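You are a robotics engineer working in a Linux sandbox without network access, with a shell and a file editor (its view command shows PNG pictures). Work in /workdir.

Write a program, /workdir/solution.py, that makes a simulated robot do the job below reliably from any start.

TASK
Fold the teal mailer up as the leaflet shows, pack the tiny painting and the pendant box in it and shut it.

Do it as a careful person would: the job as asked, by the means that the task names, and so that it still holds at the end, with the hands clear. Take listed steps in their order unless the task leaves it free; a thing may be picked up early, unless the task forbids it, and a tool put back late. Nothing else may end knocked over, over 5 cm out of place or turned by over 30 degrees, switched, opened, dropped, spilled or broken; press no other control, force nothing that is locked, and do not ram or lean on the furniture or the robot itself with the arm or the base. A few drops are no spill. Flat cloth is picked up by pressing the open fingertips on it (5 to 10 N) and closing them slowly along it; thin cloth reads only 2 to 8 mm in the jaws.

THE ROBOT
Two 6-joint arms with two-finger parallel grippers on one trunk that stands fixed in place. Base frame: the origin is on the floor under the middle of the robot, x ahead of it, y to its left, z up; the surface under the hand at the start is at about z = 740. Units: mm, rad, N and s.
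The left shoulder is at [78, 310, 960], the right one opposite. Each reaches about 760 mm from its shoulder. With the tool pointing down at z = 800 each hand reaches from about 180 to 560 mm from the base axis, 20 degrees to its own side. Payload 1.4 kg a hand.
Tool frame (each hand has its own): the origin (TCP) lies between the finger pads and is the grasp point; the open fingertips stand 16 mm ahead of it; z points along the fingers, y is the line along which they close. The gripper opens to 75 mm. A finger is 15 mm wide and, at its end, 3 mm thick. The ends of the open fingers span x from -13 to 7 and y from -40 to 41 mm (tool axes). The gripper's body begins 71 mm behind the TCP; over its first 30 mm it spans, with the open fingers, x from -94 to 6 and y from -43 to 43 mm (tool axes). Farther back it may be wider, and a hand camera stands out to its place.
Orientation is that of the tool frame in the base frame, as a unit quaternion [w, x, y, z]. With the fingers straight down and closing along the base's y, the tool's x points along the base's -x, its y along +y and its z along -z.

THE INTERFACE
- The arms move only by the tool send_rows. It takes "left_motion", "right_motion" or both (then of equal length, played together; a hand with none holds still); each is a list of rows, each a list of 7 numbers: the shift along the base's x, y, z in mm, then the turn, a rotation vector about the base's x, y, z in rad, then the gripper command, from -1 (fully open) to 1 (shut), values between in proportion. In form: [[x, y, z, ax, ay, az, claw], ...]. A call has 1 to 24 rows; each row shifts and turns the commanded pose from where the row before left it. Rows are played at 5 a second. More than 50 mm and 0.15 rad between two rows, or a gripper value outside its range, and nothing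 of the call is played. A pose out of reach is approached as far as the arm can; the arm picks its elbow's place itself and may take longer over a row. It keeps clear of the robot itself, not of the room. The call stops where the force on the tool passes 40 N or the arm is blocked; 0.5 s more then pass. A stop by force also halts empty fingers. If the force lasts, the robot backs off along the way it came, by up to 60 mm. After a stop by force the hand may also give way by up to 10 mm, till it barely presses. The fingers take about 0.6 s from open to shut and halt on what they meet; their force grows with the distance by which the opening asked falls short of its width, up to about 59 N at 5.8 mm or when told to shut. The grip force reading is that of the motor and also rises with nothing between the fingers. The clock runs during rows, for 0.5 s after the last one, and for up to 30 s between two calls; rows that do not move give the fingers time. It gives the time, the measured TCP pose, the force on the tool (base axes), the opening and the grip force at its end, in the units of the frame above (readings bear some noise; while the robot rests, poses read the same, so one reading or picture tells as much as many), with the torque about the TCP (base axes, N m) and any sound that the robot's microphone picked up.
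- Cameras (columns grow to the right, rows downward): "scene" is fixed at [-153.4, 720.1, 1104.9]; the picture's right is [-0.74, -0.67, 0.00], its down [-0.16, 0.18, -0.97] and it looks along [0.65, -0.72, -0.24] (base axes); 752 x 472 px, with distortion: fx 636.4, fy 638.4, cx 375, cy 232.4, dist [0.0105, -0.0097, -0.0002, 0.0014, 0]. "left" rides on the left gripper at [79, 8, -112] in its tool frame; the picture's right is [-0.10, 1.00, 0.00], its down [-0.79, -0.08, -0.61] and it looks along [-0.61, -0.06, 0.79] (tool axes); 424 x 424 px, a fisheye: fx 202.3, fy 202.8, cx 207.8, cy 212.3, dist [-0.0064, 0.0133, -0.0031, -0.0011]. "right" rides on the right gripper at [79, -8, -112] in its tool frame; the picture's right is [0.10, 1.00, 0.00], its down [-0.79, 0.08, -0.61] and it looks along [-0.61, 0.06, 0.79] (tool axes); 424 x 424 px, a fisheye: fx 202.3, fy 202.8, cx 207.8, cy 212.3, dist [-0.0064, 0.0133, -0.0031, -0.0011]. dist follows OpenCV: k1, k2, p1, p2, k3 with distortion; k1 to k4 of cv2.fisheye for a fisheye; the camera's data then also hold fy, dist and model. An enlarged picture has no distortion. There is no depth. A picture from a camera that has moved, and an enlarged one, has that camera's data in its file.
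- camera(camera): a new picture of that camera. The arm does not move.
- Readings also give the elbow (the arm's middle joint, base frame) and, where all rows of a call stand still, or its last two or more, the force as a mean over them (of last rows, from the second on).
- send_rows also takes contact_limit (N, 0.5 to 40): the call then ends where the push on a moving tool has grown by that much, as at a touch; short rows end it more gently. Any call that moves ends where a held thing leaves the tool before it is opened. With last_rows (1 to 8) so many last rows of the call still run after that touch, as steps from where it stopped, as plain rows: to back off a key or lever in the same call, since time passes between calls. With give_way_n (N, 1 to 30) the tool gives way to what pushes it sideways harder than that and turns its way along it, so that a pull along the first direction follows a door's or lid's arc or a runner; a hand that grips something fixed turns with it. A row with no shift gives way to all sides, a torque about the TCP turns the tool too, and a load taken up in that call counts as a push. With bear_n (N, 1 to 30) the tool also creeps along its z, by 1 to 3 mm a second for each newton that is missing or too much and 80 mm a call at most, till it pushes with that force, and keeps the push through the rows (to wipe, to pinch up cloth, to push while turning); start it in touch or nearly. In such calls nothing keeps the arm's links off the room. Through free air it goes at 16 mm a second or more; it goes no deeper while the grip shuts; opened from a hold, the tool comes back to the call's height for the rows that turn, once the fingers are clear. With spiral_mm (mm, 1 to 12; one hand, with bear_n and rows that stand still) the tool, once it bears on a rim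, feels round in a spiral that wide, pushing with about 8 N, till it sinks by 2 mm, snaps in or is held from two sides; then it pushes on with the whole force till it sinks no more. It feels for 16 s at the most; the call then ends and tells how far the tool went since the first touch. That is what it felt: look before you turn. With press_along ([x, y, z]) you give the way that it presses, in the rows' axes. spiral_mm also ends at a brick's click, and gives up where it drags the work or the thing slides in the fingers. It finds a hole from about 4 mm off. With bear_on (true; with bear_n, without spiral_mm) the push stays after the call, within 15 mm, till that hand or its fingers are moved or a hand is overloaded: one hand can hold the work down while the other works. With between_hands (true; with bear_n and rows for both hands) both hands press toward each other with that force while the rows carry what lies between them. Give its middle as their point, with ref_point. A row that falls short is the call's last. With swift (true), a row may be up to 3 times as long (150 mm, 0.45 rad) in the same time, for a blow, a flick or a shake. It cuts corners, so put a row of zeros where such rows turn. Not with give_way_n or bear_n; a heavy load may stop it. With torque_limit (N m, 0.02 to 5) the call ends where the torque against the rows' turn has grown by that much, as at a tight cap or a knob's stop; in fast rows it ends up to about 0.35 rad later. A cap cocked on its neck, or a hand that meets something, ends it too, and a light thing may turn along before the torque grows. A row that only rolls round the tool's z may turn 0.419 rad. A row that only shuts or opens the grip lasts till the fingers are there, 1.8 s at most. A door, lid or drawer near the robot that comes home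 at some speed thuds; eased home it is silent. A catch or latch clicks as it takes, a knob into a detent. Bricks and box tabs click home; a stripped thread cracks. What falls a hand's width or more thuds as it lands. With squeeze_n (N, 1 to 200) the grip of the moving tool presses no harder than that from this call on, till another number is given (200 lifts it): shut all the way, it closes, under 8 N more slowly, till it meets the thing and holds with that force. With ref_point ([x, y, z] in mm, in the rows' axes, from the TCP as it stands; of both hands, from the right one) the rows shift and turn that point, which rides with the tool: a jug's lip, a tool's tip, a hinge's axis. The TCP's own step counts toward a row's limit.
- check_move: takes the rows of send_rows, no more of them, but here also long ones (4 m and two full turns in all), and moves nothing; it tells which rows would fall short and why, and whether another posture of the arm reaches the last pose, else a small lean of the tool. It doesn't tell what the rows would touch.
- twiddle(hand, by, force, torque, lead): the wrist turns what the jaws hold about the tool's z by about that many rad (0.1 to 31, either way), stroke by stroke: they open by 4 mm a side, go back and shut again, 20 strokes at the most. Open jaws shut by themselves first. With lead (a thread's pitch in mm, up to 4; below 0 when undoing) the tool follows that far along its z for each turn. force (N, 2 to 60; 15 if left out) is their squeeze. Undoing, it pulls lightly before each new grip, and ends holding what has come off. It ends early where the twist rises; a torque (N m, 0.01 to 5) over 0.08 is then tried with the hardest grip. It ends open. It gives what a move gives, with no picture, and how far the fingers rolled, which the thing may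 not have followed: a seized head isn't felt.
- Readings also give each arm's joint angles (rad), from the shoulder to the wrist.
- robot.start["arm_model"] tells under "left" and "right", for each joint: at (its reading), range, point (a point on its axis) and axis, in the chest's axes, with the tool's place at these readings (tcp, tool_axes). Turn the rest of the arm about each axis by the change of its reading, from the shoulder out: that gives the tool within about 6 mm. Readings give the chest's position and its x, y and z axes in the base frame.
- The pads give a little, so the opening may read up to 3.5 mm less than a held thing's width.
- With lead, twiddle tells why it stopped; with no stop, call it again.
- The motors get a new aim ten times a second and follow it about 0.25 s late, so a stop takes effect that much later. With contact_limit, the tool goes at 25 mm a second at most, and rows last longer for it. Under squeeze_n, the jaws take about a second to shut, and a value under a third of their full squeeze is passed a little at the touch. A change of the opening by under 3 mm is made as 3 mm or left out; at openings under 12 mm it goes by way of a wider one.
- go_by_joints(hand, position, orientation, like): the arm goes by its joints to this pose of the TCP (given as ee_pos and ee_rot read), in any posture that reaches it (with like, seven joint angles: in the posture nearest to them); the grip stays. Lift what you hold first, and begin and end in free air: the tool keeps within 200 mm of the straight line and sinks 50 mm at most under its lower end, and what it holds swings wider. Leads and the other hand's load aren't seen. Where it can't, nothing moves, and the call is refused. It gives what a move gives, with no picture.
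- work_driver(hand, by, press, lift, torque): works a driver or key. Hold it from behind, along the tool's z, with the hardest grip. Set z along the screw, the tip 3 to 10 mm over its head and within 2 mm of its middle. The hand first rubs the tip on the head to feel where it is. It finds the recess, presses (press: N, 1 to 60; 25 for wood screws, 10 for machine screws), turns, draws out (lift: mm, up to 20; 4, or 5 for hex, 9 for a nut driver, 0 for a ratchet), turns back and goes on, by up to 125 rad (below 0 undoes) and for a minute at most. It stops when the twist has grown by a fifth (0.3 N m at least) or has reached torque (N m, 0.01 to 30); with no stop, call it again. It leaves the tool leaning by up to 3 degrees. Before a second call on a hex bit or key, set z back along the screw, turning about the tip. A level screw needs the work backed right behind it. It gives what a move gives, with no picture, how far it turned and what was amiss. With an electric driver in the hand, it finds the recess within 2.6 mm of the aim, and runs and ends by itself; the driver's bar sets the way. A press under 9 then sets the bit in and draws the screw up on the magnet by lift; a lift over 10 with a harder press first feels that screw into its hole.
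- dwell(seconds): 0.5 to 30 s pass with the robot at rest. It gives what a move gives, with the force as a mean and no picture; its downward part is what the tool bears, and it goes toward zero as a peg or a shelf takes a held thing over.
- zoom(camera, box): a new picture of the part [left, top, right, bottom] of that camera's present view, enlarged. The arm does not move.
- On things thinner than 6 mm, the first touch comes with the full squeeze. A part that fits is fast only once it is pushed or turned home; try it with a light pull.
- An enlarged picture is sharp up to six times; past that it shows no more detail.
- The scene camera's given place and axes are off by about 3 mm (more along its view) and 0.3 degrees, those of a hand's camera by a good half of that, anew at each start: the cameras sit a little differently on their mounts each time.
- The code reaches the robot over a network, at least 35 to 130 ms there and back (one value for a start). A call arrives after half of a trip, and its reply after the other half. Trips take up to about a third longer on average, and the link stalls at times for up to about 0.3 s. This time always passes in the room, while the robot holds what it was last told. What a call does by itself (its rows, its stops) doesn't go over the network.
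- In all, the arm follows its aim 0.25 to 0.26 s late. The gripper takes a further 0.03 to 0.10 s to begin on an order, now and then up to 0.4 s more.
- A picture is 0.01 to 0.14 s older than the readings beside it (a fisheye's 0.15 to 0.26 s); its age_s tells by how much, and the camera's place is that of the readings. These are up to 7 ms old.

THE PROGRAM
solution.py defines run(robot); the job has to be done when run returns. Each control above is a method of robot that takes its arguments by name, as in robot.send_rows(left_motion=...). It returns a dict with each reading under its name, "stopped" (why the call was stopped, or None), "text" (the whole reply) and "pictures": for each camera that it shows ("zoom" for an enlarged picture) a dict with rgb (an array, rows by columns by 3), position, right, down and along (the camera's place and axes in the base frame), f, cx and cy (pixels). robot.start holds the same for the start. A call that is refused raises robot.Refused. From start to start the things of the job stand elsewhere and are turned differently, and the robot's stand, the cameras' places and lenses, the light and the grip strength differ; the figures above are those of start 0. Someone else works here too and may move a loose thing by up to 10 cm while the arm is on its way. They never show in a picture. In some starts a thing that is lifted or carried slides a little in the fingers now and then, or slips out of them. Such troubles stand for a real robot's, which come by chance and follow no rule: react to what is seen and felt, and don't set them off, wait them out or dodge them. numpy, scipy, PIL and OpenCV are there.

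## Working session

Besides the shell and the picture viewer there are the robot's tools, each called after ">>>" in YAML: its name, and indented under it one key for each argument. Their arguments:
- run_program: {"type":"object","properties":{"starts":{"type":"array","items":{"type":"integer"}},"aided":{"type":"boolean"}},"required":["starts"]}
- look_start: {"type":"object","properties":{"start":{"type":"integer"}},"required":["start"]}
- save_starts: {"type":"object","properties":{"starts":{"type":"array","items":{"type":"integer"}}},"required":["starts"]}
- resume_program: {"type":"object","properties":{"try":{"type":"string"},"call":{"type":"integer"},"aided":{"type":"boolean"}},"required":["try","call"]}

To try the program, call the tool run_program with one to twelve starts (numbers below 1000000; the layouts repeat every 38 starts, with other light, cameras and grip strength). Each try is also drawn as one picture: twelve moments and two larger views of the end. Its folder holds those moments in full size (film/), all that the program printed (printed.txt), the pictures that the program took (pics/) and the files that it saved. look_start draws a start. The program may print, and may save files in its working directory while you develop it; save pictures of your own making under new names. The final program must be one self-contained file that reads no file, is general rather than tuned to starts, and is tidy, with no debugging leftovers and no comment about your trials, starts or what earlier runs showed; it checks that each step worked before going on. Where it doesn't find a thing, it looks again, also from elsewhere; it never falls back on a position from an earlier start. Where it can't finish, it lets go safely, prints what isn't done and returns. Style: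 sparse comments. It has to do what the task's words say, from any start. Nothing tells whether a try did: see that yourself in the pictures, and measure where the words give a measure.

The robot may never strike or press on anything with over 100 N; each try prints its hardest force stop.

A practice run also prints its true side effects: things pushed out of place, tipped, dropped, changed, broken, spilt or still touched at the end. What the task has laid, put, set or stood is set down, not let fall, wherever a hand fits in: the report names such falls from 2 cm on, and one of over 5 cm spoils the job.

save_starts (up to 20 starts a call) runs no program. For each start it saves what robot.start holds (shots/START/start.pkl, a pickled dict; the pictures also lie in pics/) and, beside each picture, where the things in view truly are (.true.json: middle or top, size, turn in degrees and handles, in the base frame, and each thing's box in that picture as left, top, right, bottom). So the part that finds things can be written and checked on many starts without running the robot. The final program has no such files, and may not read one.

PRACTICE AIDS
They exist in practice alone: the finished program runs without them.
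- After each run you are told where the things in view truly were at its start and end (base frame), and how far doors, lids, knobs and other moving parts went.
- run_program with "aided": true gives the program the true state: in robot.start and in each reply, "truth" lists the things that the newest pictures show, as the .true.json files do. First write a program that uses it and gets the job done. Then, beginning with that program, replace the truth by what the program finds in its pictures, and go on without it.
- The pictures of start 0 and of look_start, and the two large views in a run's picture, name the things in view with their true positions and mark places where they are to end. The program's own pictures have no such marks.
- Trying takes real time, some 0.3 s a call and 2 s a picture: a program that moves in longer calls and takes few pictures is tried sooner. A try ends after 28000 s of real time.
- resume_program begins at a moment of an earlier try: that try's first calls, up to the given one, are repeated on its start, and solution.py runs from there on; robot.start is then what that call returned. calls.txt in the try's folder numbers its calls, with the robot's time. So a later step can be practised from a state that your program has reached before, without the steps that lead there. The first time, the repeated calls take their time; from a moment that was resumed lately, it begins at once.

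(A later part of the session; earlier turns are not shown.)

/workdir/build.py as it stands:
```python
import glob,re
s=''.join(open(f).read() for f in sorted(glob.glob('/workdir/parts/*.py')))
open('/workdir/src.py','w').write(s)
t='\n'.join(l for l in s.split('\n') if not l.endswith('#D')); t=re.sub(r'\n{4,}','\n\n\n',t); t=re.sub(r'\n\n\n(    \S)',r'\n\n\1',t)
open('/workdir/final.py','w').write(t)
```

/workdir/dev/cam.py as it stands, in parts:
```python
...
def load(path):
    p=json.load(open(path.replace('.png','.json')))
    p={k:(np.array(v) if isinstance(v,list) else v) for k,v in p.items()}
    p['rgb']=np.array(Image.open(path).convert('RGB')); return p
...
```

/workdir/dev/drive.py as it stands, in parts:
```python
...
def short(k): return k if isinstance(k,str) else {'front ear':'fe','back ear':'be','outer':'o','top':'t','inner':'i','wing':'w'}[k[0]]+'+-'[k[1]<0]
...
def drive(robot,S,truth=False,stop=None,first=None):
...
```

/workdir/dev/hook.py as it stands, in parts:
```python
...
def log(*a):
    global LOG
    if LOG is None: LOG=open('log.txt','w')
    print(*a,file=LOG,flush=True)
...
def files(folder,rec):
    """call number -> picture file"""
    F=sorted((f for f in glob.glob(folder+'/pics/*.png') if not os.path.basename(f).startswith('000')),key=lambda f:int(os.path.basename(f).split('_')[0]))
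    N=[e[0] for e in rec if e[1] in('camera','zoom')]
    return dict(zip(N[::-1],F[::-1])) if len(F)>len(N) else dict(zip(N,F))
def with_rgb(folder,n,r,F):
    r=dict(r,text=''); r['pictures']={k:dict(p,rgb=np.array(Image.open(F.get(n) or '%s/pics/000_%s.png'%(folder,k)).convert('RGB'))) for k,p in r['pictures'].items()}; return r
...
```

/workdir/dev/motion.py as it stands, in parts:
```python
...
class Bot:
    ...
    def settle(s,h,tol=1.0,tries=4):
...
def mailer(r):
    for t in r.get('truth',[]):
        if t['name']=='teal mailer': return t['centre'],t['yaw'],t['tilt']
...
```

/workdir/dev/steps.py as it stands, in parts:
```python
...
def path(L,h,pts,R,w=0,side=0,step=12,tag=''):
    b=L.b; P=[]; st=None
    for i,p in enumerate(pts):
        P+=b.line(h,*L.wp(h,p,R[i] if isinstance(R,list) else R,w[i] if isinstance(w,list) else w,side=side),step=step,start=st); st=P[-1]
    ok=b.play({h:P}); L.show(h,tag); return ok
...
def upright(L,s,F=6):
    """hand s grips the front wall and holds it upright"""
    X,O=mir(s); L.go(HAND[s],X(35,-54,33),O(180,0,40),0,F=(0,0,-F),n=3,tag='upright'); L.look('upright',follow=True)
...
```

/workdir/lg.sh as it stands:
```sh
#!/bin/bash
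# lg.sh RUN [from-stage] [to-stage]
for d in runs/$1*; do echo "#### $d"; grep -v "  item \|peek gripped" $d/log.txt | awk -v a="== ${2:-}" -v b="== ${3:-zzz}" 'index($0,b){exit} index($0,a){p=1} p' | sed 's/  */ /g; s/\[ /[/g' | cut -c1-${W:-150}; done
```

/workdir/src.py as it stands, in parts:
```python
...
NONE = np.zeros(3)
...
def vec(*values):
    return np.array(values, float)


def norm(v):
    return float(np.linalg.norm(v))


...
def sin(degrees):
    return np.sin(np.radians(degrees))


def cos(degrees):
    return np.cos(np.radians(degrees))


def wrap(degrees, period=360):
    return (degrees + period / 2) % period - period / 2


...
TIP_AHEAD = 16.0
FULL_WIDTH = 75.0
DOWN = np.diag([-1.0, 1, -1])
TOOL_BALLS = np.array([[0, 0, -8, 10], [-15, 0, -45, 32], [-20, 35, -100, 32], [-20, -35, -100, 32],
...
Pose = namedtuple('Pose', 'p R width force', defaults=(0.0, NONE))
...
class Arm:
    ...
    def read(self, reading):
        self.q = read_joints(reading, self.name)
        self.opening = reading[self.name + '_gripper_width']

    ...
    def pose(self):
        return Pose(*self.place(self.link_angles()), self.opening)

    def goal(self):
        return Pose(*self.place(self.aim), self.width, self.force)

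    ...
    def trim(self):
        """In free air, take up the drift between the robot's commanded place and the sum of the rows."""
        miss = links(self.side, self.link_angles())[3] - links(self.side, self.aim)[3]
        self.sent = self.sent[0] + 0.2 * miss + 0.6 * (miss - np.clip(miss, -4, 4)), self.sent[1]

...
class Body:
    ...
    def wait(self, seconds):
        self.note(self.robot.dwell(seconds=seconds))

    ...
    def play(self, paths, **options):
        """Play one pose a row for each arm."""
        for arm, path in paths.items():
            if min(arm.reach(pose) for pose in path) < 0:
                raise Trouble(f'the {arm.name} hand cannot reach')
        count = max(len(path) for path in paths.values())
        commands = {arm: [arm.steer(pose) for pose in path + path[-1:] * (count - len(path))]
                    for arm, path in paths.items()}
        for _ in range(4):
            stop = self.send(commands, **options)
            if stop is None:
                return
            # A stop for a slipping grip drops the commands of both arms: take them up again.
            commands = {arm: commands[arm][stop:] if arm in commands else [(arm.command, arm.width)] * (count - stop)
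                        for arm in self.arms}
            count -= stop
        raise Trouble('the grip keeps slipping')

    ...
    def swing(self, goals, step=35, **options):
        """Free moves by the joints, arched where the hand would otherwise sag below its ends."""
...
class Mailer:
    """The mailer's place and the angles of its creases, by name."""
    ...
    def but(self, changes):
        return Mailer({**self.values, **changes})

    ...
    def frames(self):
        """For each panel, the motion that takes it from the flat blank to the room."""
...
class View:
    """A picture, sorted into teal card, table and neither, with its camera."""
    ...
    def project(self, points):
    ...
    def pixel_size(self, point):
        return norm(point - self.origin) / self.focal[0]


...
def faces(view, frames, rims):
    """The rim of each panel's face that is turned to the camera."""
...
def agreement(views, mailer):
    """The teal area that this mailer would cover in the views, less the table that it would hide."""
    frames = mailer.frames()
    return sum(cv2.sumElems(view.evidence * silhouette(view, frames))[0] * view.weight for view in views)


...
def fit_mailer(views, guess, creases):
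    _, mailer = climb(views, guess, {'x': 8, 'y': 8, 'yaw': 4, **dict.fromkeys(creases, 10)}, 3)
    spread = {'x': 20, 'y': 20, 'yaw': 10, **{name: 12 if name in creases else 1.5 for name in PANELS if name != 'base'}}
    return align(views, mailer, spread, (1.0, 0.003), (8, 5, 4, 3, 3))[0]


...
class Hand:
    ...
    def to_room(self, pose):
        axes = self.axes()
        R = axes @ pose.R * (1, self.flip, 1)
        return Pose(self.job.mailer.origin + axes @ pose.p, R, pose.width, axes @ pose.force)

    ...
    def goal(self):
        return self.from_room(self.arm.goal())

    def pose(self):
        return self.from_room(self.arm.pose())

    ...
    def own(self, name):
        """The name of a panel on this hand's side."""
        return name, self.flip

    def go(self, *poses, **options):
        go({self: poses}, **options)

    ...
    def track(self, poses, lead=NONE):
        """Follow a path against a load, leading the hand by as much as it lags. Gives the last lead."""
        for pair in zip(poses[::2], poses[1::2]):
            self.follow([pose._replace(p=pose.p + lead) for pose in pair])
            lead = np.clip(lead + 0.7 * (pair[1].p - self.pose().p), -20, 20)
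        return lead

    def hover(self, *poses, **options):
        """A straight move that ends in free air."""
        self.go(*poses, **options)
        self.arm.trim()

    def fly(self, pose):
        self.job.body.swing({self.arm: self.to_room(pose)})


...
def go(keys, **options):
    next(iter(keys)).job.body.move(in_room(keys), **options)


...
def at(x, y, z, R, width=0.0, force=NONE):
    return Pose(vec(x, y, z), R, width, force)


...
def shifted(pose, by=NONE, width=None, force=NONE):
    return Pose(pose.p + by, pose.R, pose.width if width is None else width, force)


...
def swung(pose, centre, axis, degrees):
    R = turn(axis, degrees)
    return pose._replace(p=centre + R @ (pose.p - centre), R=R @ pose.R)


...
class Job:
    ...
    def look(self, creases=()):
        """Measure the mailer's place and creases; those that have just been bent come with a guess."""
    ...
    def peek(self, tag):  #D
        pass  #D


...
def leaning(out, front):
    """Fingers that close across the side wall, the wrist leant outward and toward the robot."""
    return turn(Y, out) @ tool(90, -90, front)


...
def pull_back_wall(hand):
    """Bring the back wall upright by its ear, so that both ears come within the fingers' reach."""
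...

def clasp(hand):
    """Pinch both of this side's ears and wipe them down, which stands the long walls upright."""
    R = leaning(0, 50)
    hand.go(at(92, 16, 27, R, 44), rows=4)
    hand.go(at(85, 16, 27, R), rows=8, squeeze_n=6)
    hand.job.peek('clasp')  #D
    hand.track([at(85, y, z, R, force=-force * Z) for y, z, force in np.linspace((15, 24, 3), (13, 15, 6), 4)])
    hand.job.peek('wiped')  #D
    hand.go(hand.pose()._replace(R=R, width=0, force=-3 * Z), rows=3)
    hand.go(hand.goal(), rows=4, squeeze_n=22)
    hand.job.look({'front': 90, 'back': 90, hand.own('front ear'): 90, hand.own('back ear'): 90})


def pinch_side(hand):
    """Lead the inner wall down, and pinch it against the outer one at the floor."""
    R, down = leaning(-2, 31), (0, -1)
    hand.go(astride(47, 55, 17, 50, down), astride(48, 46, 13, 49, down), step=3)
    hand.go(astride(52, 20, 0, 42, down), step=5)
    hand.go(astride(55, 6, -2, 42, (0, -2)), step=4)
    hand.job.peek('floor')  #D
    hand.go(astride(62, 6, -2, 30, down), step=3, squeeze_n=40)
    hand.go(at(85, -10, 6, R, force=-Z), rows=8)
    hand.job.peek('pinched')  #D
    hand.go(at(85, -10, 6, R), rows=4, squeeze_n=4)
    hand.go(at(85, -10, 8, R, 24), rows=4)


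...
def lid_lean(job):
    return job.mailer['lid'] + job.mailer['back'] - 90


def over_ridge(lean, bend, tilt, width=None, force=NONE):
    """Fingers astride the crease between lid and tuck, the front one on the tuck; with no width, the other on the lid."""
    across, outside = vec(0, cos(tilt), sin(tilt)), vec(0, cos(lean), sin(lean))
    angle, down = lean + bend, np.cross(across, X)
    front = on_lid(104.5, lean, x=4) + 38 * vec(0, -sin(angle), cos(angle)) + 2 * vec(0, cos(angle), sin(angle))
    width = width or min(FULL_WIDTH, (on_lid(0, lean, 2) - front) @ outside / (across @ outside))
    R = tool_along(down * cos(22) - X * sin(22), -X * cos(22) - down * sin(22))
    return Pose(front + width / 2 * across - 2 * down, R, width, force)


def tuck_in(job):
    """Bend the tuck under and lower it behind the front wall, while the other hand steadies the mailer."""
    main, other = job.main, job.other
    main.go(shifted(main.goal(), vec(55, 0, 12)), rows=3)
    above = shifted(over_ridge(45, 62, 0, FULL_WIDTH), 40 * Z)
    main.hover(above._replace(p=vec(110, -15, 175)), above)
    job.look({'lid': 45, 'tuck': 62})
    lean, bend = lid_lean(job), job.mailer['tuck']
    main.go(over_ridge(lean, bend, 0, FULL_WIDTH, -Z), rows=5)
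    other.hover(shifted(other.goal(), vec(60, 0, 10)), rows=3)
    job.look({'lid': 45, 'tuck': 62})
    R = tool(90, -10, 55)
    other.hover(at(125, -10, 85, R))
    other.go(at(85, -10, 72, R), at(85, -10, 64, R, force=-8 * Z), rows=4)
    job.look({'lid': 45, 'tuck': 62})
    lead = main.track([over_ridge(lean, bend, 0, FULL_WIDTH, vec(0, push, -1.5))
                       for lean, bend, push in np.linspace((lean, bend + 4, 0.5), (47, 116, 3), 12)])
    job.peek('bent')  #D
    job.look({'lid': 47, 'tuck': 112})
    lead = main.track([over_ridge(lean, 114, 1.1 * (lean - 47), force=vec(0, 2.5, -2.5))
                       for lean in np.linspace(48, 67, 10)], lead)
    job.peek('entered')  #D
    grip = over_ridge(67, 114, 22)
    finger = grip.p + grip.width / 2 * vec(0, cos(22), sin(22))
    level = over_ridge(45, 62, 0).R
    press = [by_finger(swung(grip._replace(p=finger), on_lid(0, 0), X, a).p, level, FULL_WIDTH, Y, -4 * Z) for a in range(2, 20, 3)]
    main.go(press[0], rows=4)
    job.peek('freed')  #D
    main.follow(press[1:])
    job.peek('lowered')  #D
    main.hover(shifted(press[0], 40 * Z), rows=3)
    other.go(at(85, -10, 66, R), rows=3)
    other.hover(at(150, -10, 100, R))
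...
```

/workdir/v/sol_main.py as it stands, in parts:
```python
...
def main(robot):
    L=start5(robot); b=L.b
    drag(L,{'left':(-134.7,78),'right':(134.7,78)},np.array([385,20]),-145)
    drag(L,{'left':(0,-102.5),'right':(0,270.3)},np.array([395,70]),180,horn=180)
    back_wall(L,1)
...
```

View /tmp/m.png

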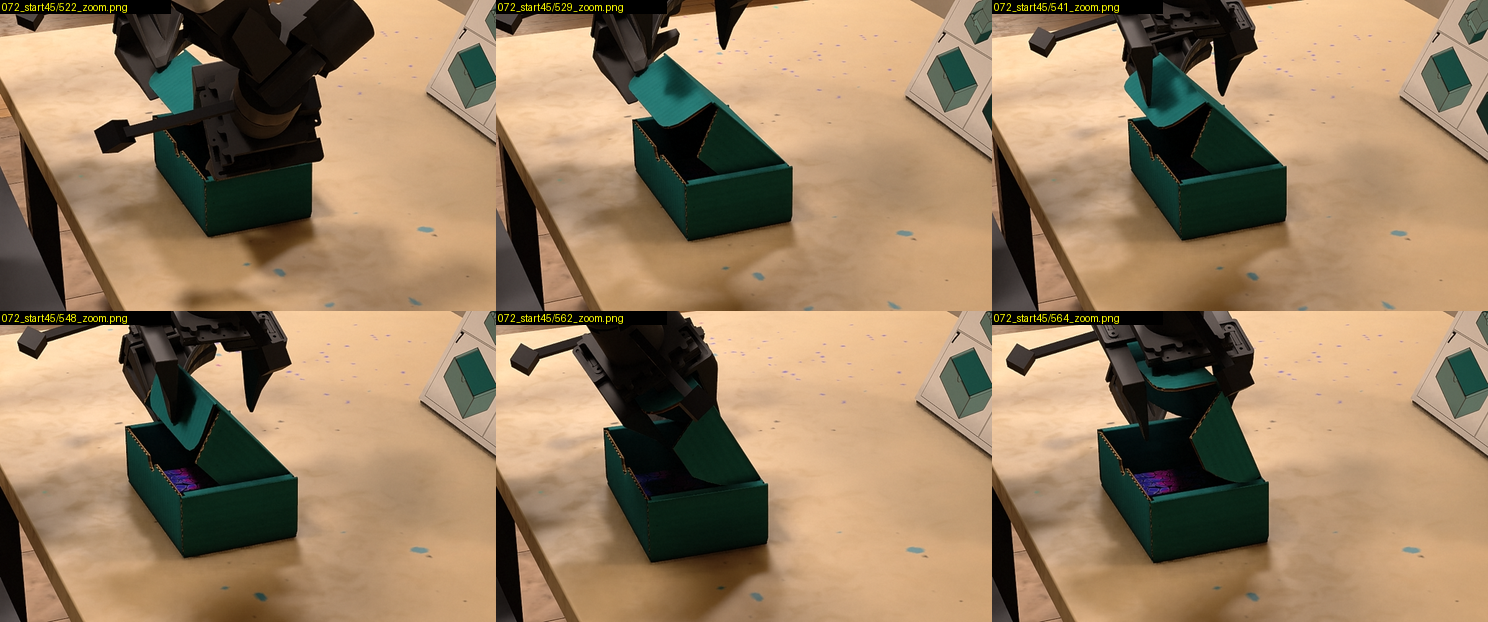

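```bash
cd /workdir && python3 - <<'E'
import re
p='parts/50_hand.py'; s=open(p).read()
s=s.replace('''        """A straight move that ends in free air."""
        self.go(*poses, **options)
        self.arm.trim()

    def fly(self, pose):
        self.job.body.swing({self.arm: self.to_room(pose)})
''','''        """A straight move of the empty hand that ends in free air."""
        self.go(*poses, squeeze_n=ANY_SQUEEZE, **options)
        self.arm.trim()
        self.await_fingers()

    def fly(self, pose):
        self.job.body.swing({self.arm: self.to_room(pose)}, squeeze_n=ANY_SQUEEZE)
        self.await_fingers()

    def await_fingers(self):
        for _ in range(3):
            if abs(self.arm.opening - self.arm.width) > 5:
                self.job.body.wait(0.5)
''')
open(p,'w').write(s)
p='parts/10_base.py'; s=open(p).read()
s=s.replace("FULL_WIDTH = 75.0\n","FULL_WIDTH, ANY_SQUEEZE = 75.0, 200\n")
s=s.replace("""            count -= stop
""","""            count, options = count - stop, {}
""")
open(p,'w').write(s)
E
python3 build.py
cat > dev/exp.py <<'E'
import src as S
from src import *
from hook import log
def stand_walls_up(job):
    hand=job.other; pull_back_wall(hand)
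    R = leaning(0, 50)
    def pk(tag):
        job.peek(tag); T=job.body.robot.truth; log('      ',hand.pose().p,[ (k[12:],t['now']) for k,t in T.items() if k[12:] in('front wall','back wall')])
    hand.go(at(92, 16, 27, R, 44), rows=4)
    hand.go(at(85, 16, 27, R), rows=8, squeeze_n=6)
    lead=hand.track([at(85, y, z, R, force=-force * Z) for y, z, force in np.linspace((15, 24, 3), (13, 15, 6), 4)])
    pk('wiped')
    p=hand.pose()._replace(R=R,width=0); g=hand.goal()
    log('goal',g.p)
    for dz in 0,1,2,3,4,5,6,7:
        hand.go(shifted(p,dz*Z), rows=2); pk('up %d'%dz)
S.STAGES=[globals().get(f.__name__,f) for f in S.STAGES]
E
cat > solution.py <<'E'
import sys; sys.path[:0]=['/workdir/dev','/workdir']
import src, drive, exp
def run(robot): drive.drive(robot,src,truth=True,stop='stand_walls_up')
E
```

```text
(no output)
```

>>> resume_program:
  try: "072_start43"
  call: 242
  aided: true

```text
start 43: the program ran to its end; ended at 424 s after 30 calls; force stops 0; side effects: post box front is still touched; post box right front ear is still touched; post box right back ear is still touched; picture: runs/073_start43/film.png
truly, at the start (base frame, mm): teal mailer middle [424.0, -20.0, 741.0], turned -95.0 degrees; tiny painting middle [520.0, 313.0, 748.0], turned -130.0 degrees; teal mailer inside top [428.0, -20.0, 743.0], turned -95.0 degrees; pendant box middle [666.0, -204.0, 749.0], turned -121.0 degrees; teal mailer right inner wall middle [408.0, -202.0, 741.0], turned to 0.0 degrees (shut 90.0, open 0.0); teal mailer right wall top middle [411.0, -170.0, 741.0], turned to 0.0 degrees (shut 90.0, open 0.0); teal mailer left inner wall middle [440.0, 163.0, 741.0], turned to 0.0 degrees (shut 90.0, open 0.0); teal mailer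 right outer wall middle [414.0, -137.0, 741.0], turned to -0.0 degrees (shut 90.0, open 0.0); teal mailer right front ear middle [333.0, -121.0, 741.0], turned to -0.0 degrees (shut 90.0, open 0.0)
truly, at the end (base frame, mm): teal mailer middle [400.0, -8.0, 742.0], turned -91.0 degrees; tiny painting middle [523.0, 400.0, 748.0], turned 180.0 degrees; teal mailer inside top [404.0, -8.0, 743.0], turned -91.0 degrees; pendant box middle [511.0, -399.0, 749.0], turned 180.0 degrees; teal mailer right front ear middle [368.0, -93.0, 771.0], turned to 88.0 degrees (shut 90.0, open 0.0); teal mailer right back ear middle [428.0, -94.0, 769.0], turned to 88.2 degrees (shut 90.0, open 0.0); teal mailer right outer wall middle [399.0, -126.0, 742.0], turned to 0.0 degrees (shut 90.0, open 0.0); teal mailer left front ear middle [370.0, 80.0, 770.0], turned to 83.1 degrees (shut 90.0, open 0.0); teal mailer front wall middle [345.0, -7.0, 771.0], turned to 88.5 degrees (shut 90.0, open 0.0); teal mailer right wall top middle [398.0, -159.0, 742.0], turned to 0.0 degrees (shut 90.0, open 0.0); teal mailer right lid wing middle [435.0, -107.0, 852.0], turned to 0.0 degrees (shut 90.0, open 0.0); teal mailer left back ear middle [430.0, 78.0, 769.0], turned to 86.7 degrees (shut 90.0, open 0.0); teal mailer left outer wall middle [401.0, 110.0, 742.0], turned to 0.7 degrees (shut 90.0, open 0.0); teal mailer right inner wall middle [398.0, -191.0, 742.0], turned to -0.0 degrees (shut 90.0, open 0.0); teal mailer back wall middle [453.0, -8.0, 771.0], turned to 92.4 degrees (shut 90.0, open 0.0); teal mailer lid middle [436.0, -8.0, 851.0], turned to 14.7 degrees (shut 90.0, open 0.0)
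truly, parts that move: teal mailer right inner wall turns from 90 (shut) to 0 (open) degrees: 0 at the start, 0 to 0 on the way, -0 at the end; teal mailer right wall top turns from 90 (shut) to 0 (open) degrees: 0 at the start, 0 to 0 on the way, 0 at the end; teal mailer left inner wall turns from 90 (shut) to 0 (open) degrees: 0 at the start, 0 to 0 on the way, -0 at the end; teal mailer right outer wall turns from 90 (shut) to 0 (open) degrees: -0 at the start, -0.1 to 0.1 on the way, 0 at the end; teal mailer right front ear turns from 90 (shut) to 0 (open) degrees: -0 at the start, -5.5 to 143.4 on the way, 88 at the end; teal mailer left wall top turns from 90 (shut) to 0 (open) degrees: 0 at the start, 0 to 0.1 on the way, 0 at the end; teal mailer left front ear turns from 90 (shut) to 0 (open) degrees: -0 at the start, -5.5 to 139.9 on the way, 83.1 at the end; teal mailer right back ear turns from 90 (shut) to 0 (open) degrees: 0 at the start, -6.6 to 134.6 on the way, 88.2 at the end
```

```bash
cd /workdir; ./lg.sh 073
```

```text
#### runs/073_start43
242 == stand_walls_up t=389
249 peek pulled d[0 0 -1] t0 be+=89 back=84 | L[39 -55 33] e[2 0 -1] w2 R[84 29 38] e[-3 4 5] w3
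256 peek wiped d[0 -1 -1] t0 fe+=89 back=92 | L[39 -55 33] e[2 0 -1] w2 R[86 9 16] e[0 -5 2] w3
 [85.6 9.4 15.9] [('front wall', 88.5), ('back wall', 92.5)]
goal [85.2 14.7 13.8]
258 peek up 0 d[0 -1 -1] t0 | L[39 -55 33] e[2 0 -1] w2 R[84 10 17] e[-1 0 1] w3
 [84.4 9.8 17. ] [('front wall', 88.6), ('back wall', 92.5)]
260 peek up 1 d[-1 -1 -1] t0 | L[39 -54 33] e[2 1 0] w2 R[85 9 17] e[-1 0 1] w3
 [84.7 9.4 17.4] [('front wall', 88.6), ('back wall', 92.5)]
262 peek up 2 d[-1 -1 -1] t0 | L[39 -54 33] e[2 1 0] w2 R[85 9 17] e[0 0 -1] w3
 [85.3 9.3 17.2] [('front wall', 88.6), ('back wall', 92.5)]
264 peek up 3 d[-1 -1 -1] t0 | L[39 -54 33] e[2 1 0] w2 R[85 9 18] e[0 0 -1] w3
 [85.4 9.1 17.5] [('front wall', 88.6), ('back wall', 92.5)]
266 peek up 4 d[-1 -1 -1] t0 | L[39 -54 33] e[2 1 0] w2 R[86 9 17] e[0 -1 -3] w3
 [85.9 8.6 17.4] [('front wall', 88.6), ('back wall', 92.5)]
268 peek up 5 d[-1 -1 -1] t0 | L[39 -55 33] e[2 0 0] w2 R[87 8 17] e[1 -2 -4] w3
 [86.5 7.8 17.2] [('front wall', 88.5), ('back wall', 92.5)]
270 peek up 6 d[-2 -2 -2] t0 | L[39 -55 33] e[2 0 0] w2 R[87 7 18] e[1 -2 -4] w3
 [86.9 7.2 18.1] [('front wall', 88.5), ('back wall', 92.4)]
272 peek up 7 d[-2 -2 -2] t0 | L[39 -55 33] e[2 0 0] w2 R[87 7 18] e[1 -3 -5] w3
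 [86.9 6.7 17.8] [('front wall', 88.5), ('back wall', 92.4)]
END 272 t=424
```

```bash
cd /workdir && cat > fb.py <<'E'
import sys,glob,re; sys.path[:0]=['/workdir/dev']
import hook,drive
for d in sorted(sum((glob.glob('runs/'+a+'*') for a in sys.argv[1].split(',')),[])):
    rec={e[0]:e[3] for e in hook.read(d)}; o=[]
    for l in open(d+'/log.txt'):
        m=re.match(r'(\d+) +peek (%s)'%sys.argv[2],l)
        if m:
            T={drive.short(drive.NAMES[t['name'][12:]]):t['now'] for t in rec[int(m[1])].get('truth') or [] if 'now' in t}
            o.append(m[2][:6]+':'+'/'.join('%.1f'%T[k] if k in T else '-' for k in sys.argv[3].split(',')))
    print(d[5:],*o)
E
python3 fb.py 069,071,072 'clasp|wiped|side 92|rolled|seated' front,back
```

```text
069_start42 clasp:90.2/71.7 wiped:90.0/85.2 side 9:89.8/- rolled:89.8/- side 9:88.5/- rolled:88.5/-
069_start43 clasp:90.9/71.5 wiped:90.9/82.2 side 9:90.4/81.8 rolled:90.4/81.8 side 9:74.4/80.5 rolled:74.4/-
069_start44 clasp:90.1/73.7 wiped:90.3/85.1 side 9:89.6/84.9 rolled:89.6/84.9 side 9:74.2/- rolled:74.2/-
069_start66 clasp:89.1/76.4 wiped:89.3/90.4 side 9:89.1/90.3 rolled:89.1/90.3 side 9:89.2/- rolled:89.2/-
071_start43 clasp:88.8/73.6 wiped:90.9/72.2 side 9:82.1/68.4 rolled:82.1/67.9 seated:92.6/68.0 side 9:82.9/- rolled:83.0/- seated:84.4/70.1
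071_start44 clasp:88.8/75.4 wiped:89.0/92.1 side 9:89.0/91.9 rolled:88.9/91.9 seated:88.9/91.9 side 9:83.2/- rolled:83.3/74.9
071_start45 clasp:88.7/70.6 wiped:88.6/88.4 side 9:88.6/- rolled:88.6/- seated:88.5/88.3 side 9:88.4/- rolled:88.5/-
071_start47 clasp:89.2/73.7 wiped:88.9/91.3 side 9:88.9/91.3 rolled:89.0/91.3 seated:88.9/91.3 side 9:88.1/- rolled:88.1/-
072_start43 clasp:88.5/82.0 wiped:88.8/91.3 side 9:88.9/91.8 rolled:88.9/91.8 seated:88.9/91.5 side 9:81.8/- rolled:81.8/- seated:92.5/77.5
072_start44
072_start45 clasp:88.3/82.2 wiped:88.1/92.5 side 9:87.3/90.9 rolled:87.4/90.9 seated:87.4/90.9 side 9:87.9/- rolled:87.9/- seated:87.7/-
072_start47
```

```bash
cd /workdir && grep -H "peek clasp\|peek wiped\|peek pulled" runs/069*/log.txt runs/071*/log.txt runs/072*/log.txt | sed 's/  */ /g; s/\[ /[/g; s/log.txt://' | awk '{print $1,$3,$(NF-6),$(NF-5),$(NF-4)}' | paste - - | head -20; python3 - <<'E'
import pickle,glob,numpy as np
np.set_printoptions(precision=1,suppress=True,linewidth=200)
for f in sorted(glob.glob('/workdir/runs/07[12]*/looks.pkl')+glob.glob('/workdir/runs/069*/looks.pkl')):
    L=[l for l in pickle.load(open(f,'rb')) if l['stage'] in('fold_ears','fold_first_ears','fold_second_ears','stand_walls_up') and 'back' in l['truth'] and 'lid' in l['truth']]
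    if L: print(f[14:25],' '.join('%.0f%+.1f/%+.1f'%(l['truth']['back'],l['est']['back']-l['truth']['back'],l['est']['back']+l['est']['lid']-l['truth']['back']-l['truth']['lid']) for l in L))
E
```

```text
runs/069_start42/210 clasp L[85 16 30]	runs/069_start42/212 wiped L[85 11 17]
runs/069_start43/231 clasp L[86 16 27]	runs/069_start43/233 wiped L[84 12 16]
runs/069_start44/210 clasp R[85 16 29]	runs/069_start44/212 wiped R[85 12 15]
runs/069_start66/210 clasp R[86 16 29]	runs/069_start66/212 wiped R[83 11 15]
runs/071_start43/266 clasp R[84 18 34]	runs/071_start43/270 wiped R[75 23 30]
runs/071_start44/245 clasp L[85 15 32]	runs/071_start44/249 wiped L[85 9 14]
runs/071_start45/229 clasp L[86 17 33]	runs/071_start45/233 wiped L[84 10 16]
runs/071_start47/246 clasp R[84 17 33]	runs/071_start47/250 wiped R[83 10 14]
runs/072_start43/249 pulled R[84 28 37]	runs/072_start43/254 clasp R[85 14 27]
runs/072_start43/257 wiped R[85 10 16]	runs/072_start45/232 pulled L[85 28 36]
runs/072_start45/237 clasp L[85 14 25]	runs/072_start45/240 wiped L[87 10 13]
071_start43 68-0.7/-0.1 74-0.6/+0.5 68-0.8/-0.8 68+0.0/-0.9
071_start44 73+0.1/+0.1 76-0.2/+0.1 92+0.6/+1.2 92+0.9/+1.2 92+0.9/+1.6
071_start45 70-0.1/-0.0 88+0.5/+0.7 88+1.0/+0.9
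071_start47 69-0.4/-0.4 91-0.2/+0.8 91+0.2/+0.4 91+0.7/+0.8
072_start43 72+0.1/-0.0 92-0.7/+0.6 92+0.1/+0.1 92+0.9/+0.1
072_start45 72+0.4/+0.1 74+0.1/-0.2 92-0.3/+0.4 92-0.6/+0.2 92+0.8/+0.4
```

```bash
cd /workdir && python3 - <<'E'
p='parts/50_hand.py'; s=open(p).read()
s=s.replace('''    def hover(self''','''    def settle(self, pose, lead=NONE):
        """Creep up to a pose against a load. Gives the lead that holds it."""
        for _ in range(8):
            lead = self.track([pose] * 2, lead)
            if abs(pose.p[2] - self.pose().p[2]) < 0.7 and norm(pose.p - self.pose().p) < 2:
                break
        return lead

    def hover(self''')
open(p,'w').write(s)
p='parts/80_sides.py'; s=open(p).read()
a=s.index('def clasp(hand):'); b=s.index('def pinch_side')
s=s[:a]+'''def clasp(hand):
    """Pinch both of this side's ears and wipe them down till the back wall stands just short of upright."""
    job, R, lead = hand.job, leaning(0, 50), NONE
    hand.go(at(92, 16, 27, R, 44), rows=4)
    hand.go(at(85, 16, 27, R), rows=8, squeeze_n=6)
    job.mailer = job.mailer.but({hand.own('front ear'): 90, hand.own('back ear'): 90})
    for _ in range(6):
        job.look({'front': 88, 'back': job.mailer['back']})
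        missing = 89.5 - job.mailer['back']
        if missing < 2.5:
            break
        goal = swung(hand.pose(), 54 * Y, X, min(missing, 10))
        lead = hand.settle(Pose(goal.p, R, force=-4 * Z), lead)
        job.peek('wiped')  #D
        job.mailer = job.mailer.but({'back': job.mailer['back'] + 0.6 * missing})
    hand.go(hand.pose()._replace(R=R, width=0, force=-3 * Z), rows=3)
    hand.go(hand.goal(), rows=4, squeeze_n=22)
    job.peek('clasped')  #D


'''+s[b:]
open(p,'w').write(s)
p='parts/85_shut.py'; s=open(p).read()
s=s.replace("+ 38 * vec(0, -sin(angle), cos(angle))","+ 30 * vec(0, -sin(angle), cos(angle))")
a=s.index("    lead = main.track([over_ridge(lean, bend, 0, FULL"); b=s.index("    level = over_ridge(45")
s=s[:a]+'''    lean, bend = lid_lean(job), job.mailer['tuck']
    lead = main.track([over_ridge(lean, bend, 0, FULL_WIDTH, vec(0, push, -1.5))
                       for bend, push in np.linspace((bend + 4, 0.5), (104, 3), 8)])
    job.peek('bent')  #D
    job.look({'lid': lean, 'tuck': 104})
    extra, lean = np.clip(104 - job.mailer['tuck'], -10, 15), lid_lean(job)
    lead = main.track([over_ridge(lean - 6 + a, 106 + extra, 0, force=vec(0, 3 - a / 5, -1.5 - a / 8)) for a in (0, 3, 6, 8)], lead)
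    for start, end, bend in (lean + 3, 54, 110), (56, 70, 112):
        lead = main.track([over_ridge(lean, bend + extra, max(lean - 47, 0), force=vec(0, 1.4, -2.5))
                           for lean in np.linspace(start, end, 6)], lead)
        job.peek('entered')  #D
        job.look({'lid': end, 'tuck': bend})
        extra = np.clip(extra + bend - job.mailer['tuck'], -10, 20)
    grip = main.pose()._replace(R=main.goal().R)
    finger = grip.p + grip.width / 2 * vec(0, cos(23), sin(23))
'''+s[b:]
open(p,'w').write(s)
E
python3 build.py; sed -i 's/if k not in(.x.,.y.,.yaw.) and abs(e\[k\]-t)>3.5)/if k not in("x","y","yaw") and abs(e[k]-t)>(2 if k in("front","back","lid") else 3.5))/' dev/drive.py
cat > solution.py <<'E'
import sys; sys.path[:0]=['/workdir/dev','/workdir']
import src, drive
def run(robot): drive.drive(robot,src,truth=True)
E
```

```text
(no output)
```

>>> resume_program:
  try: "072_start45"
  call: 476
  aided: true

```text
start 45: the program ran to its end; ended at 836 s after 67 calls; force stops 0; side effects: none; picture: runs/074_start45/film.png
truly, at the start (base frame, mm): teal mailer middle [406.0, -103.0, 741.0], turned -49.0 degrees; tiny painting middle [404.0, 324.0, 748.0], turned -96.0 degrees; teal mailer inside top [409.0, -100.0, 743.0], turned -49.0 degrees; pendant box middle [404.0, -322.0, 749.0], turned 126.0 degrees; teal mailer right front ear middle [415.0, -239.0, 741.0], turned to -0.0 degrees (shut 90.0, open 0.0); teal mailer front wall middle [343.0, -157.0, 741.0], turned to 0.0 degrees (shut 90.0, open 0.0); teal mailer right outer wall middle [483.0, -192.0, 741.0], turned to -0.0 degrees (shut 90.0, open 0.0); teal mailer right wall top middle [504.0, -217.0, 741.0], turned to 0.0 degrees (shut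 90.0, open 0.0); teal mailer left front ear middle [272.0, -75.0, 741.0], turned to -0.0 degrees (shut 90.0, open 0.0); teal mailer right inner wall middle [526.0, -241.0, 741.0], turned to 0.0 degrees (shut 90.0, open 0.0); teal mailer right back ear middle [539.0, -131.0, 741.0], turned to 0.0 degrees (shut 90.0, open 0.0); teal mailer back wall middle [469.0, -48.0, 741.0], turned to -0.0 degrees (shut 90.0, open 0.0); teal mailer left outer wall middle [328.0, -14.0, 741.0], turned to -0.0 degrees (shut 90.0, open 0.0); teal mailer left wall top middle [307.0, 11.0, 741.0], turned to 0.0 degrees (shut 90.0, open 0.0); teal mailer left back ear middle [396.0, 33.0, 741.0], turned to 0.0 degrees (shut 90.0, open 0.0); teal mailer left inner wall middle [285.0, 35.0, 741.0], turned to 0.0 degrees (shut 90.0, open 0.0)
truly, at the end (base frame, mm): teal mailer middle [415.0, -5.0, 741.0], turned -89.0 degrees; teal mailer right wall top middle [416.0, -91.0, 801.0], turned to 86.5 degrees (shut 90.0, open 0.0); teal mailer left wall top middle [414.0, 80.0, 801.0], turned to 87.5 degrees (shut 90.0, open 0.0); teal mailer right outer wall middle [416.0, -94.0, 771.0], turned to 89.5 degrees (shut 90.0, open 0.0); teal mailer left outer wall middle [414.0, 83.0, 771.0], turned to 89.5 degrees (shut 90.0, open 0.0); teal mailer right inner wall middle [416.0, -87.0, 772.0], turned to 92.8 degrees (shut 90.0, open 0.0); teal mailer right lid wing middle [417.0, -83.0, 777.0], turned to 89.0 degrees (shut 90.0, open 0.0); teal mailer left inner wall middle [414.0, 76.0, 772.0], turned to 91.8 degrees (shut 90.0, open 0.0); teal mailer lid middle [416.0, -5.0, 798.0], turned to 91.5 degrees (shut 90.0, open 0.0); teal mailer front wall middle [361.0, -6.0, 771.0], turned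 to 89.3 degrees (shut 90.0, open 0.0); teal mailer tuck flap middle [364.0, -6.0, 770.0], turned to 88.1 degrees (shut 90.0, open 0.0); teal mailer back wall middle [469.0, -5.0, 771.0], turned to 91.0 degrees (shut 90.0, open 0.0)
truly, parts that move: teal mailer right front ear turns from 90 (shut) to 0 (open) degrees: -0 at the start, -4.9 to 142.8 on the way, 89.5 at the end; teal mailer front wall turns from 90 (shut) to 0 (open) degrees: 0 at the start, 0 to 137.2 on the way, 89.3 at the end; teal mailer right outer wall turns from 90 (shut) to 0 (open) degrees: -0 at the start, -0 to 90.4 on the way, 89.5 at the end; teal mailer right wall top turns from 90 (shut) to 0 (open) degrees: 0 at the start, 0 to 98 on the way, 86.5 at the end; teal mailer left front ear turns from 90 (shut) to 0 (open) degrees: -0 at the start, -4.9 to 144.1 on the way, 89.5 at the end; teal mailer right inner wall turns from 90 (shut) to 0 (open) degrees: 0 at the start, 0 to 111.4 on the way, 92.8 at the end; teal mailer right back ear turns from 90 (shut) to 0 (open) degrees: 0 at the start, -9.3 to 139.4 on the way, 89.5 at the end; teal mailer back wall turns from 90 (shut) to 0 (open) degrees: -0 at the start, -0 to 139.3 on the way, 91 at the end
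```

```bash
cd /workdir; ./lg.sh 074
```

```text
#### runs/074_start45
476 == tuck_in t=761
482 look [411, -7, -90] t0 | err 2.6 1.3 0.1 
488 look [413, -4, -91] t0 | err 1.8 0.5 0.3 
494 look [413, -4, -91] t0 | err 1.9 0.3 0.2 
499 peek bent d[0 0 0] t0 lid=41 tuck=102 | R[6 3 113] e[13 -4 -1] w75 L[86 -15 63] e[1 -5 -1] w0
503 look [413, -5, -91] t0 | err 2.7 1.2 0.2 
509 peek entered d[3 1 2] t0 lid=55 | R[2 -21 99] e[2 6 7] w43 L[87 -14 63] e[1 -4 -1] w0
513 look [416, -4, -89] t0 | err 1.6 1.7 -0.4 
517 peek entered d[0 0 0] t0 lid=78 | R[5 -29 71] e[4 -13 -6] w41 L[86 -14 63] e[0 -4 -1] w0
521 look [416, -4, -89] t0 | err 3.1 -0.6 -0.6 tuck+10
523 peek freed d[0 0 0] t0 tuck=100 | R[7 -34 75] e[1 14 -2] w75 L[85 -14 63] e[0 -4 -1] w0
525 peek lowered d[0 0 0] t0 lid=86 tuck=93 | R[6 -38 64] e[1 12 5] w75 L[85 -14 63] e[0 -4 -1] w0
532 look [416, -4, -89] t0 | err 2.2 0.9 -0.3 lid+14
533 == press_shut t=809
541 look [416, -4, -89] t0 lid=92 tuck=88 | err 2.2 0.0 -0.4 
542 == stand_back t=832
END 543 t=836
```

```bash
cd /workdir
python3 - <<'E'
import sys,glob; sys.path[:0]=['/workdir/dev']
import hook,numpy as np
for d in sorted(glob.glob('runs/06[4-9]*')+glob.glob('runs/07[0-2]*')):
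    try: rec=hook.read(d)
    except Exception: continue
    last={}; o=[]
    for e in rec:
        for t in e[3].get('truth') or []:
            if t['name'] in('teal mailer','tiny painting','pendant box'):
                p=np.array(t['centre']); n=t['name']
                if n in last and np.linalg.norm(p-last[n][1])>12: o.append('%s %d-%d %.0f'%(n[:6],last[n][0],e[0],np.linalg.norm(p-last[n][1])))
                last[n]=e[0],p
    print(d[5:],'; '.join(o[:6]))
E
grep -il "someone\|moved by\|slip" runs/*/printed.txt runs/*/log.txt runs/*/calls.txt 2>/dev/null | head; ls runs/072_start45
```

```text
064_start38 
064_start39 
064_start40 
064_start41 
064_start42 
064_start43 
064_start44 
064_start45 
064_start46 
064_start47 
064_start48 
064_start49 
066_start38 
066_start42 tiny p 41-42 55; tiny p 51-52 24; tiny p 52-53 207; tiny p 53-54 22
066_start43 tiny p 47-48 22; tiny p 48-49 87; tiny p 49-50 23
066_start44 
067_start38 tiny p 47-48 20; tiny p 48-49 349; tiny p 49-50 15; tiny p 50-51 16; pendan 63-64 14; pendan 64-65 106
067_start42 tiny p 47-48 17; tiny p 48-49 58; tiny p 64-65 16; tiny p 65-66 204; tiny p 66-67 17; pendan 79-80 18
067_start43 tiny p 47-48 15; tiny p 48-49 88; tiny p 49-50 17; pendan 62-63 16; pendan 63-64 243; pendan 64-65 17
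067_start44 tiny p 47-48 16; tiny p 48-49 161; tiny p 49-50 16; pendan 62-63 17; pendan 63-64 245; pendan 64-65 16
068_start42 tiny p 47-48 17; tiny p 48-49 258; tiny p 49-50 15; pendan 55-56 20; pendan 56-57 45; pendan 66-67 16
068_start43 tiny p 47-48 16; tiny p 48-49 87; tiny p 49-50 18; pendan 62-63 15; pendan 63-64 247; pendan 64-65 16
068_start44 tiny p 47-48 16; tiny p 48-49 161; tiny p 49-50 16; pendan 62-63 17; pendan 63-64 244; pendan 64-65 15
068_start66 tiny p 47-48 17; tiny p 48-49 338; tiny p 49-50 15; pendan 62-63 18; pendan 63-64 174; pendan 64-65 17
069_start42 tiny p 47-48 17; tiny p 48-49 257; tiny p 49-50 15; pendan 62-63 17; pendan 63-64 80; pendan 64-65 16
069_start43 tiny p 47-48 16; tiny p 48-49 86; tiny p 49-50 17; pendan 62-63 16; pendan 63-64 248; pendan 64-65 16
069_start44 tiny p 47-48 16; tiny p 48-49 160; tiny p 49-50 17; pendan 62-63 18; pendan 63-64 245; pendan 64-65 17
069_start66 tiny p 47-48 18; tiny p 48-49 340; tiny p 49-50 15; pendan 62-63 17; pendan 63-64 177; pendan 64-65 18
070_start43 
071_start43 tiny p 47-48 15; tiny p 48-49 87; tiny p 49-50 17; pendan 62-63 17; pendan 63-64 251; pendan 64-65 14
071_start44 tiny p 47-48 16; tiny p 48-49 161; tiny p 49-50 17; pendan 62-63 17; pendan 63-64 244; pendan 64-65 15
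071_start45 tiny p 47-48 17; tiny p 48-49 134; tiny p 49-50 16; pendan 62-63 17; pendan 63-64 153; pendan 64-65 19
071_start47 tiny p 47-48 17; tiny p 48-49 346; tiny p 49-50 28; tiny p 50-51 18; pendan 63-64 14; pendan 64-65 118
072_start43 tiny p 47-48 16; tiny p 48-49 88; tiny p 49-50 16; pendan 62-63 16; pendan 63-64 250; pendan 64-65 15
072_start44 tiny p 47-48 16; tiny p 48-49 161; tiny p 49-50 16; pendan 62-63 17; pendan 63-64 243; pendan 64-65 15
072_start45 tiny p 47-48 17; tiny p 48-49 135; tiny p 49-50 16; pendan 62-63 16; pendan 63-64 155; pendan 64-65 18
072_start47 tiny p 47-48 18; tiny p 48-49 342; tiny p 49-50 29; tiny p 50-51 18; pendan 63-64 15; pendan 64-65 119
calls.txt
film
film.png
log.txt
looks.pkl
pics
printed.txt
rec.pkl
solution.py
src_used.py
state_113.key.npy
state_113.pkl
state_129.key.npy
state_129.pkl
state_159.key.npy
state_159.pkl
state_169.key.npy
state_169.pkl
state_204.key.npy
state_204.pkl
state_225.key.npy
state_225.pkl
state_262.key.npy
state_262.pkl
state_307.key.npy
state_307.pkl
state_323.key.npy
state_323.pkl
state_371.key.npy
state_371.pkl
state_40.key.npy
state_40.pkl
state_421.key.npy
state_421.pkl
state_436.key.npy
state_436.pkl
state_462.key.npy
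state_462.pkl
state_476.key.npy
state_476.pkl
state_526.key.npy
state_526.pkl
state_535.key.npy
state_535.pkl
state_72.key.npy
state_72.pkl
state_93.key.npy
state_93.pkl
```

```bash
cd /workdir && cat > dev/lk.py <<'E'
"""offline looks: for views,entry in looks(pattern, stages)"""
import sys,glob,pickle,os; sys.path[:0]=['/workdir/dev','/workdir']
import hook,drive,src as S,numpy as np
np.set_printoptions(precision=1,suppress=True,linewidth=200)
def looks(pattern,stages=None,calls=None):
    for d in sorted(sum((glob.glob('/workdir/runs/'+a+'*') for a in pattern.split(',')),[])):
        if not os.path.exists(d+'/looks.pkl'): continue
        rec=hook.read(d); F=hook.files(d,rec); R={e[0]:e[3] for e in rec}
        for l in pickle.load(open(d+'/looks.pkl','rb')):
            if stages and l['stage'] not in stages or calls and l['n'] not in calls: continue
            views=[]; target=S.vec(l['truth']['x'],l['truth']['y'],780)
            for k,cam in enumerate(l['cams']):
                n=l['n']-len(l['cams'])+1+k; pic=list(hook.with_rgb(d,n,R[n],F)['pictures'].values())[0]
                v=S.View(pic,*cam); v.weight=(2*v.pixel_size(target))**2; views.append(v)
            l['run']=os.path.basename(d); yield views,l
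def overlay(views,mailer,path='/tmp/m.png',others=()):
    import cv2
    o=[]
    for v in views:
        im=np.ascontiguousarray(np.clip(v.rgb*1.3,0,255).astype(np.uint8)[...,::-1])
        for m,c in [(mailer,(0,0,255))]+[(m,(0,255,255)) for m in others]:
            pts,cuts=S.faces(v,m.frames(),S.ROUGH_RIMS)
            for p in np.split(v.project(pts),cuts): cv2.polylines(im,[np.rint(np.clip(p,-2000,2000)*8).astype(np.int32)],True,c,1,cv2.LINE_AA,3)
        o.append(cv2.resize(im,None,fx=424/im.shape[0],fy=424/im.shape[0]))
    im=np.hstack(o)
    if path: cv2.imwrite(path,im)
    return im
E
cat > /tmp/t1.py <<'E'
import sys; sys.path[:0]=['/workdir/dev']
from lk import *
import time
rng=np.random.default_rng(0); k=0; bad=0; T=0
for views,l in looks('072_start45,071_start47,069_start66'):
    k+=1
    if k%3: continue
    t=S.Mailer(l['guess']).but(l['truth']); a=rng.uniform(0,360)
    g=t.but({'x':t['x']+100*S.cos(a),'y':t['y']+100*S.sin(a),'yaw':t['yaw']+rng.uniform(-25,25)})
    t0=time.time(); m=S.fit_mailer(views,g,[]); T+=time.time()-t0
    e=np.array([m[n]-t[n] for n in('x','y','yaw')]); e[2]=S.wrap(e[2])
    tot=sum(np.maximum(v.evidence,0).sum()*v.weight for v in views)
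    print(l['run'][4:],l['n'],l['stage'][:12],e,'%.2f %.2f'%(S.agreement(views,m)/tot,S.agreement(views,t)/tot))
print(T/(k//3))
E
python3 /tmp/t1.py
```

```text
start66 92 lay_blank [ 1.8  0.3 -0. ] 0.87 0.87
start66 114 lift_lid_end [1.3 2.  0.2] 0.92 0.92
start66 160 fold_front [0.1 0.  0.1] 0.91 0.89
start66 195 fold_far_ear [0.9 0.4 0.5] 0.90 0.90
start66 225 clasp_far_ea [16.3 -9.2 21.9] 0.49 0.81
start66 255 fold_near_ea [ 0.3  3.8 -0.3] 0.89 0.89
start66 301 change_sides [ 0.6  0.7 -0.1] 0.82 0.82
start66 346 close_second [ 1.8 -0.5  0.4] 0.84 0.80
start66 387 pack [1.9 1.1 0.1] 0.74 0.74
start66 454 lower_lid [ 2.3  2.2 -0.1] 0.78 0.78
start66 484 tuck_in [ 2.2  1.1 -0.3] 0.77 0.75
start47 82 lay_blank [ 0.1  0.5 -0.4] 0.92 0.92
start47 109 lay_blank [-1.2  1.6  0.4] 0.96 0.95
start47 145 fold_back [0.  2.6 0.1] 0.94 0.94
start47 185 turn_round [-0.2 -0.2  0.6] 0.95 0.94
start47 212 fold_first_e [-0.5  0.6  0.2] 0.91 0.91
start47 241 fold_second_ [-1.2 -0.3 -0.3] 0.93 0.92
start47 270 stand_walls_ [-0.5  3.4 -0.2] 0.93 0.92
start47 324 change_sides [-0.2 -0.2 -0.4] 0.87 0.87
start45 81 lay_blank [0.9 0.5 0.1] 0.95 0.95
start45 112 lift_lid_end [-0.1  0.5 -0. ] 0.96 0.96
start45 158 fold_front [ 0.8  1.9 -0.3] 0.96 0.96
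start45 189 fold_first_e [ 0.8  0.  -0.5] 0.94 0.93
start45 214 fold_second_ [ 0.8  0.3 -0.4] 0.96 0.96
start45 252 stand_walls_ [ 0.6 -0.9  0.1] 0.91 0.91
start45 306 close_first_ [2.1 0.2 0.1] 0.93 0.92
start45 357 close_second [ 2.5  2.1 -0.7] 0.96 0.94
start45 396 pack [2.  2.4 0. ] 0.89 0.88
start45 461 crease_tuck [ 1.3  1.7 -0. ] 0.82 0.81
start45 488 tuck_in [ 1.8  1.1 -0.4] 0.91 0.91
start45 525 tuck_in [ 2.1 -0.3 -0.7] 0.91 0.91
0.36689468353025373
```

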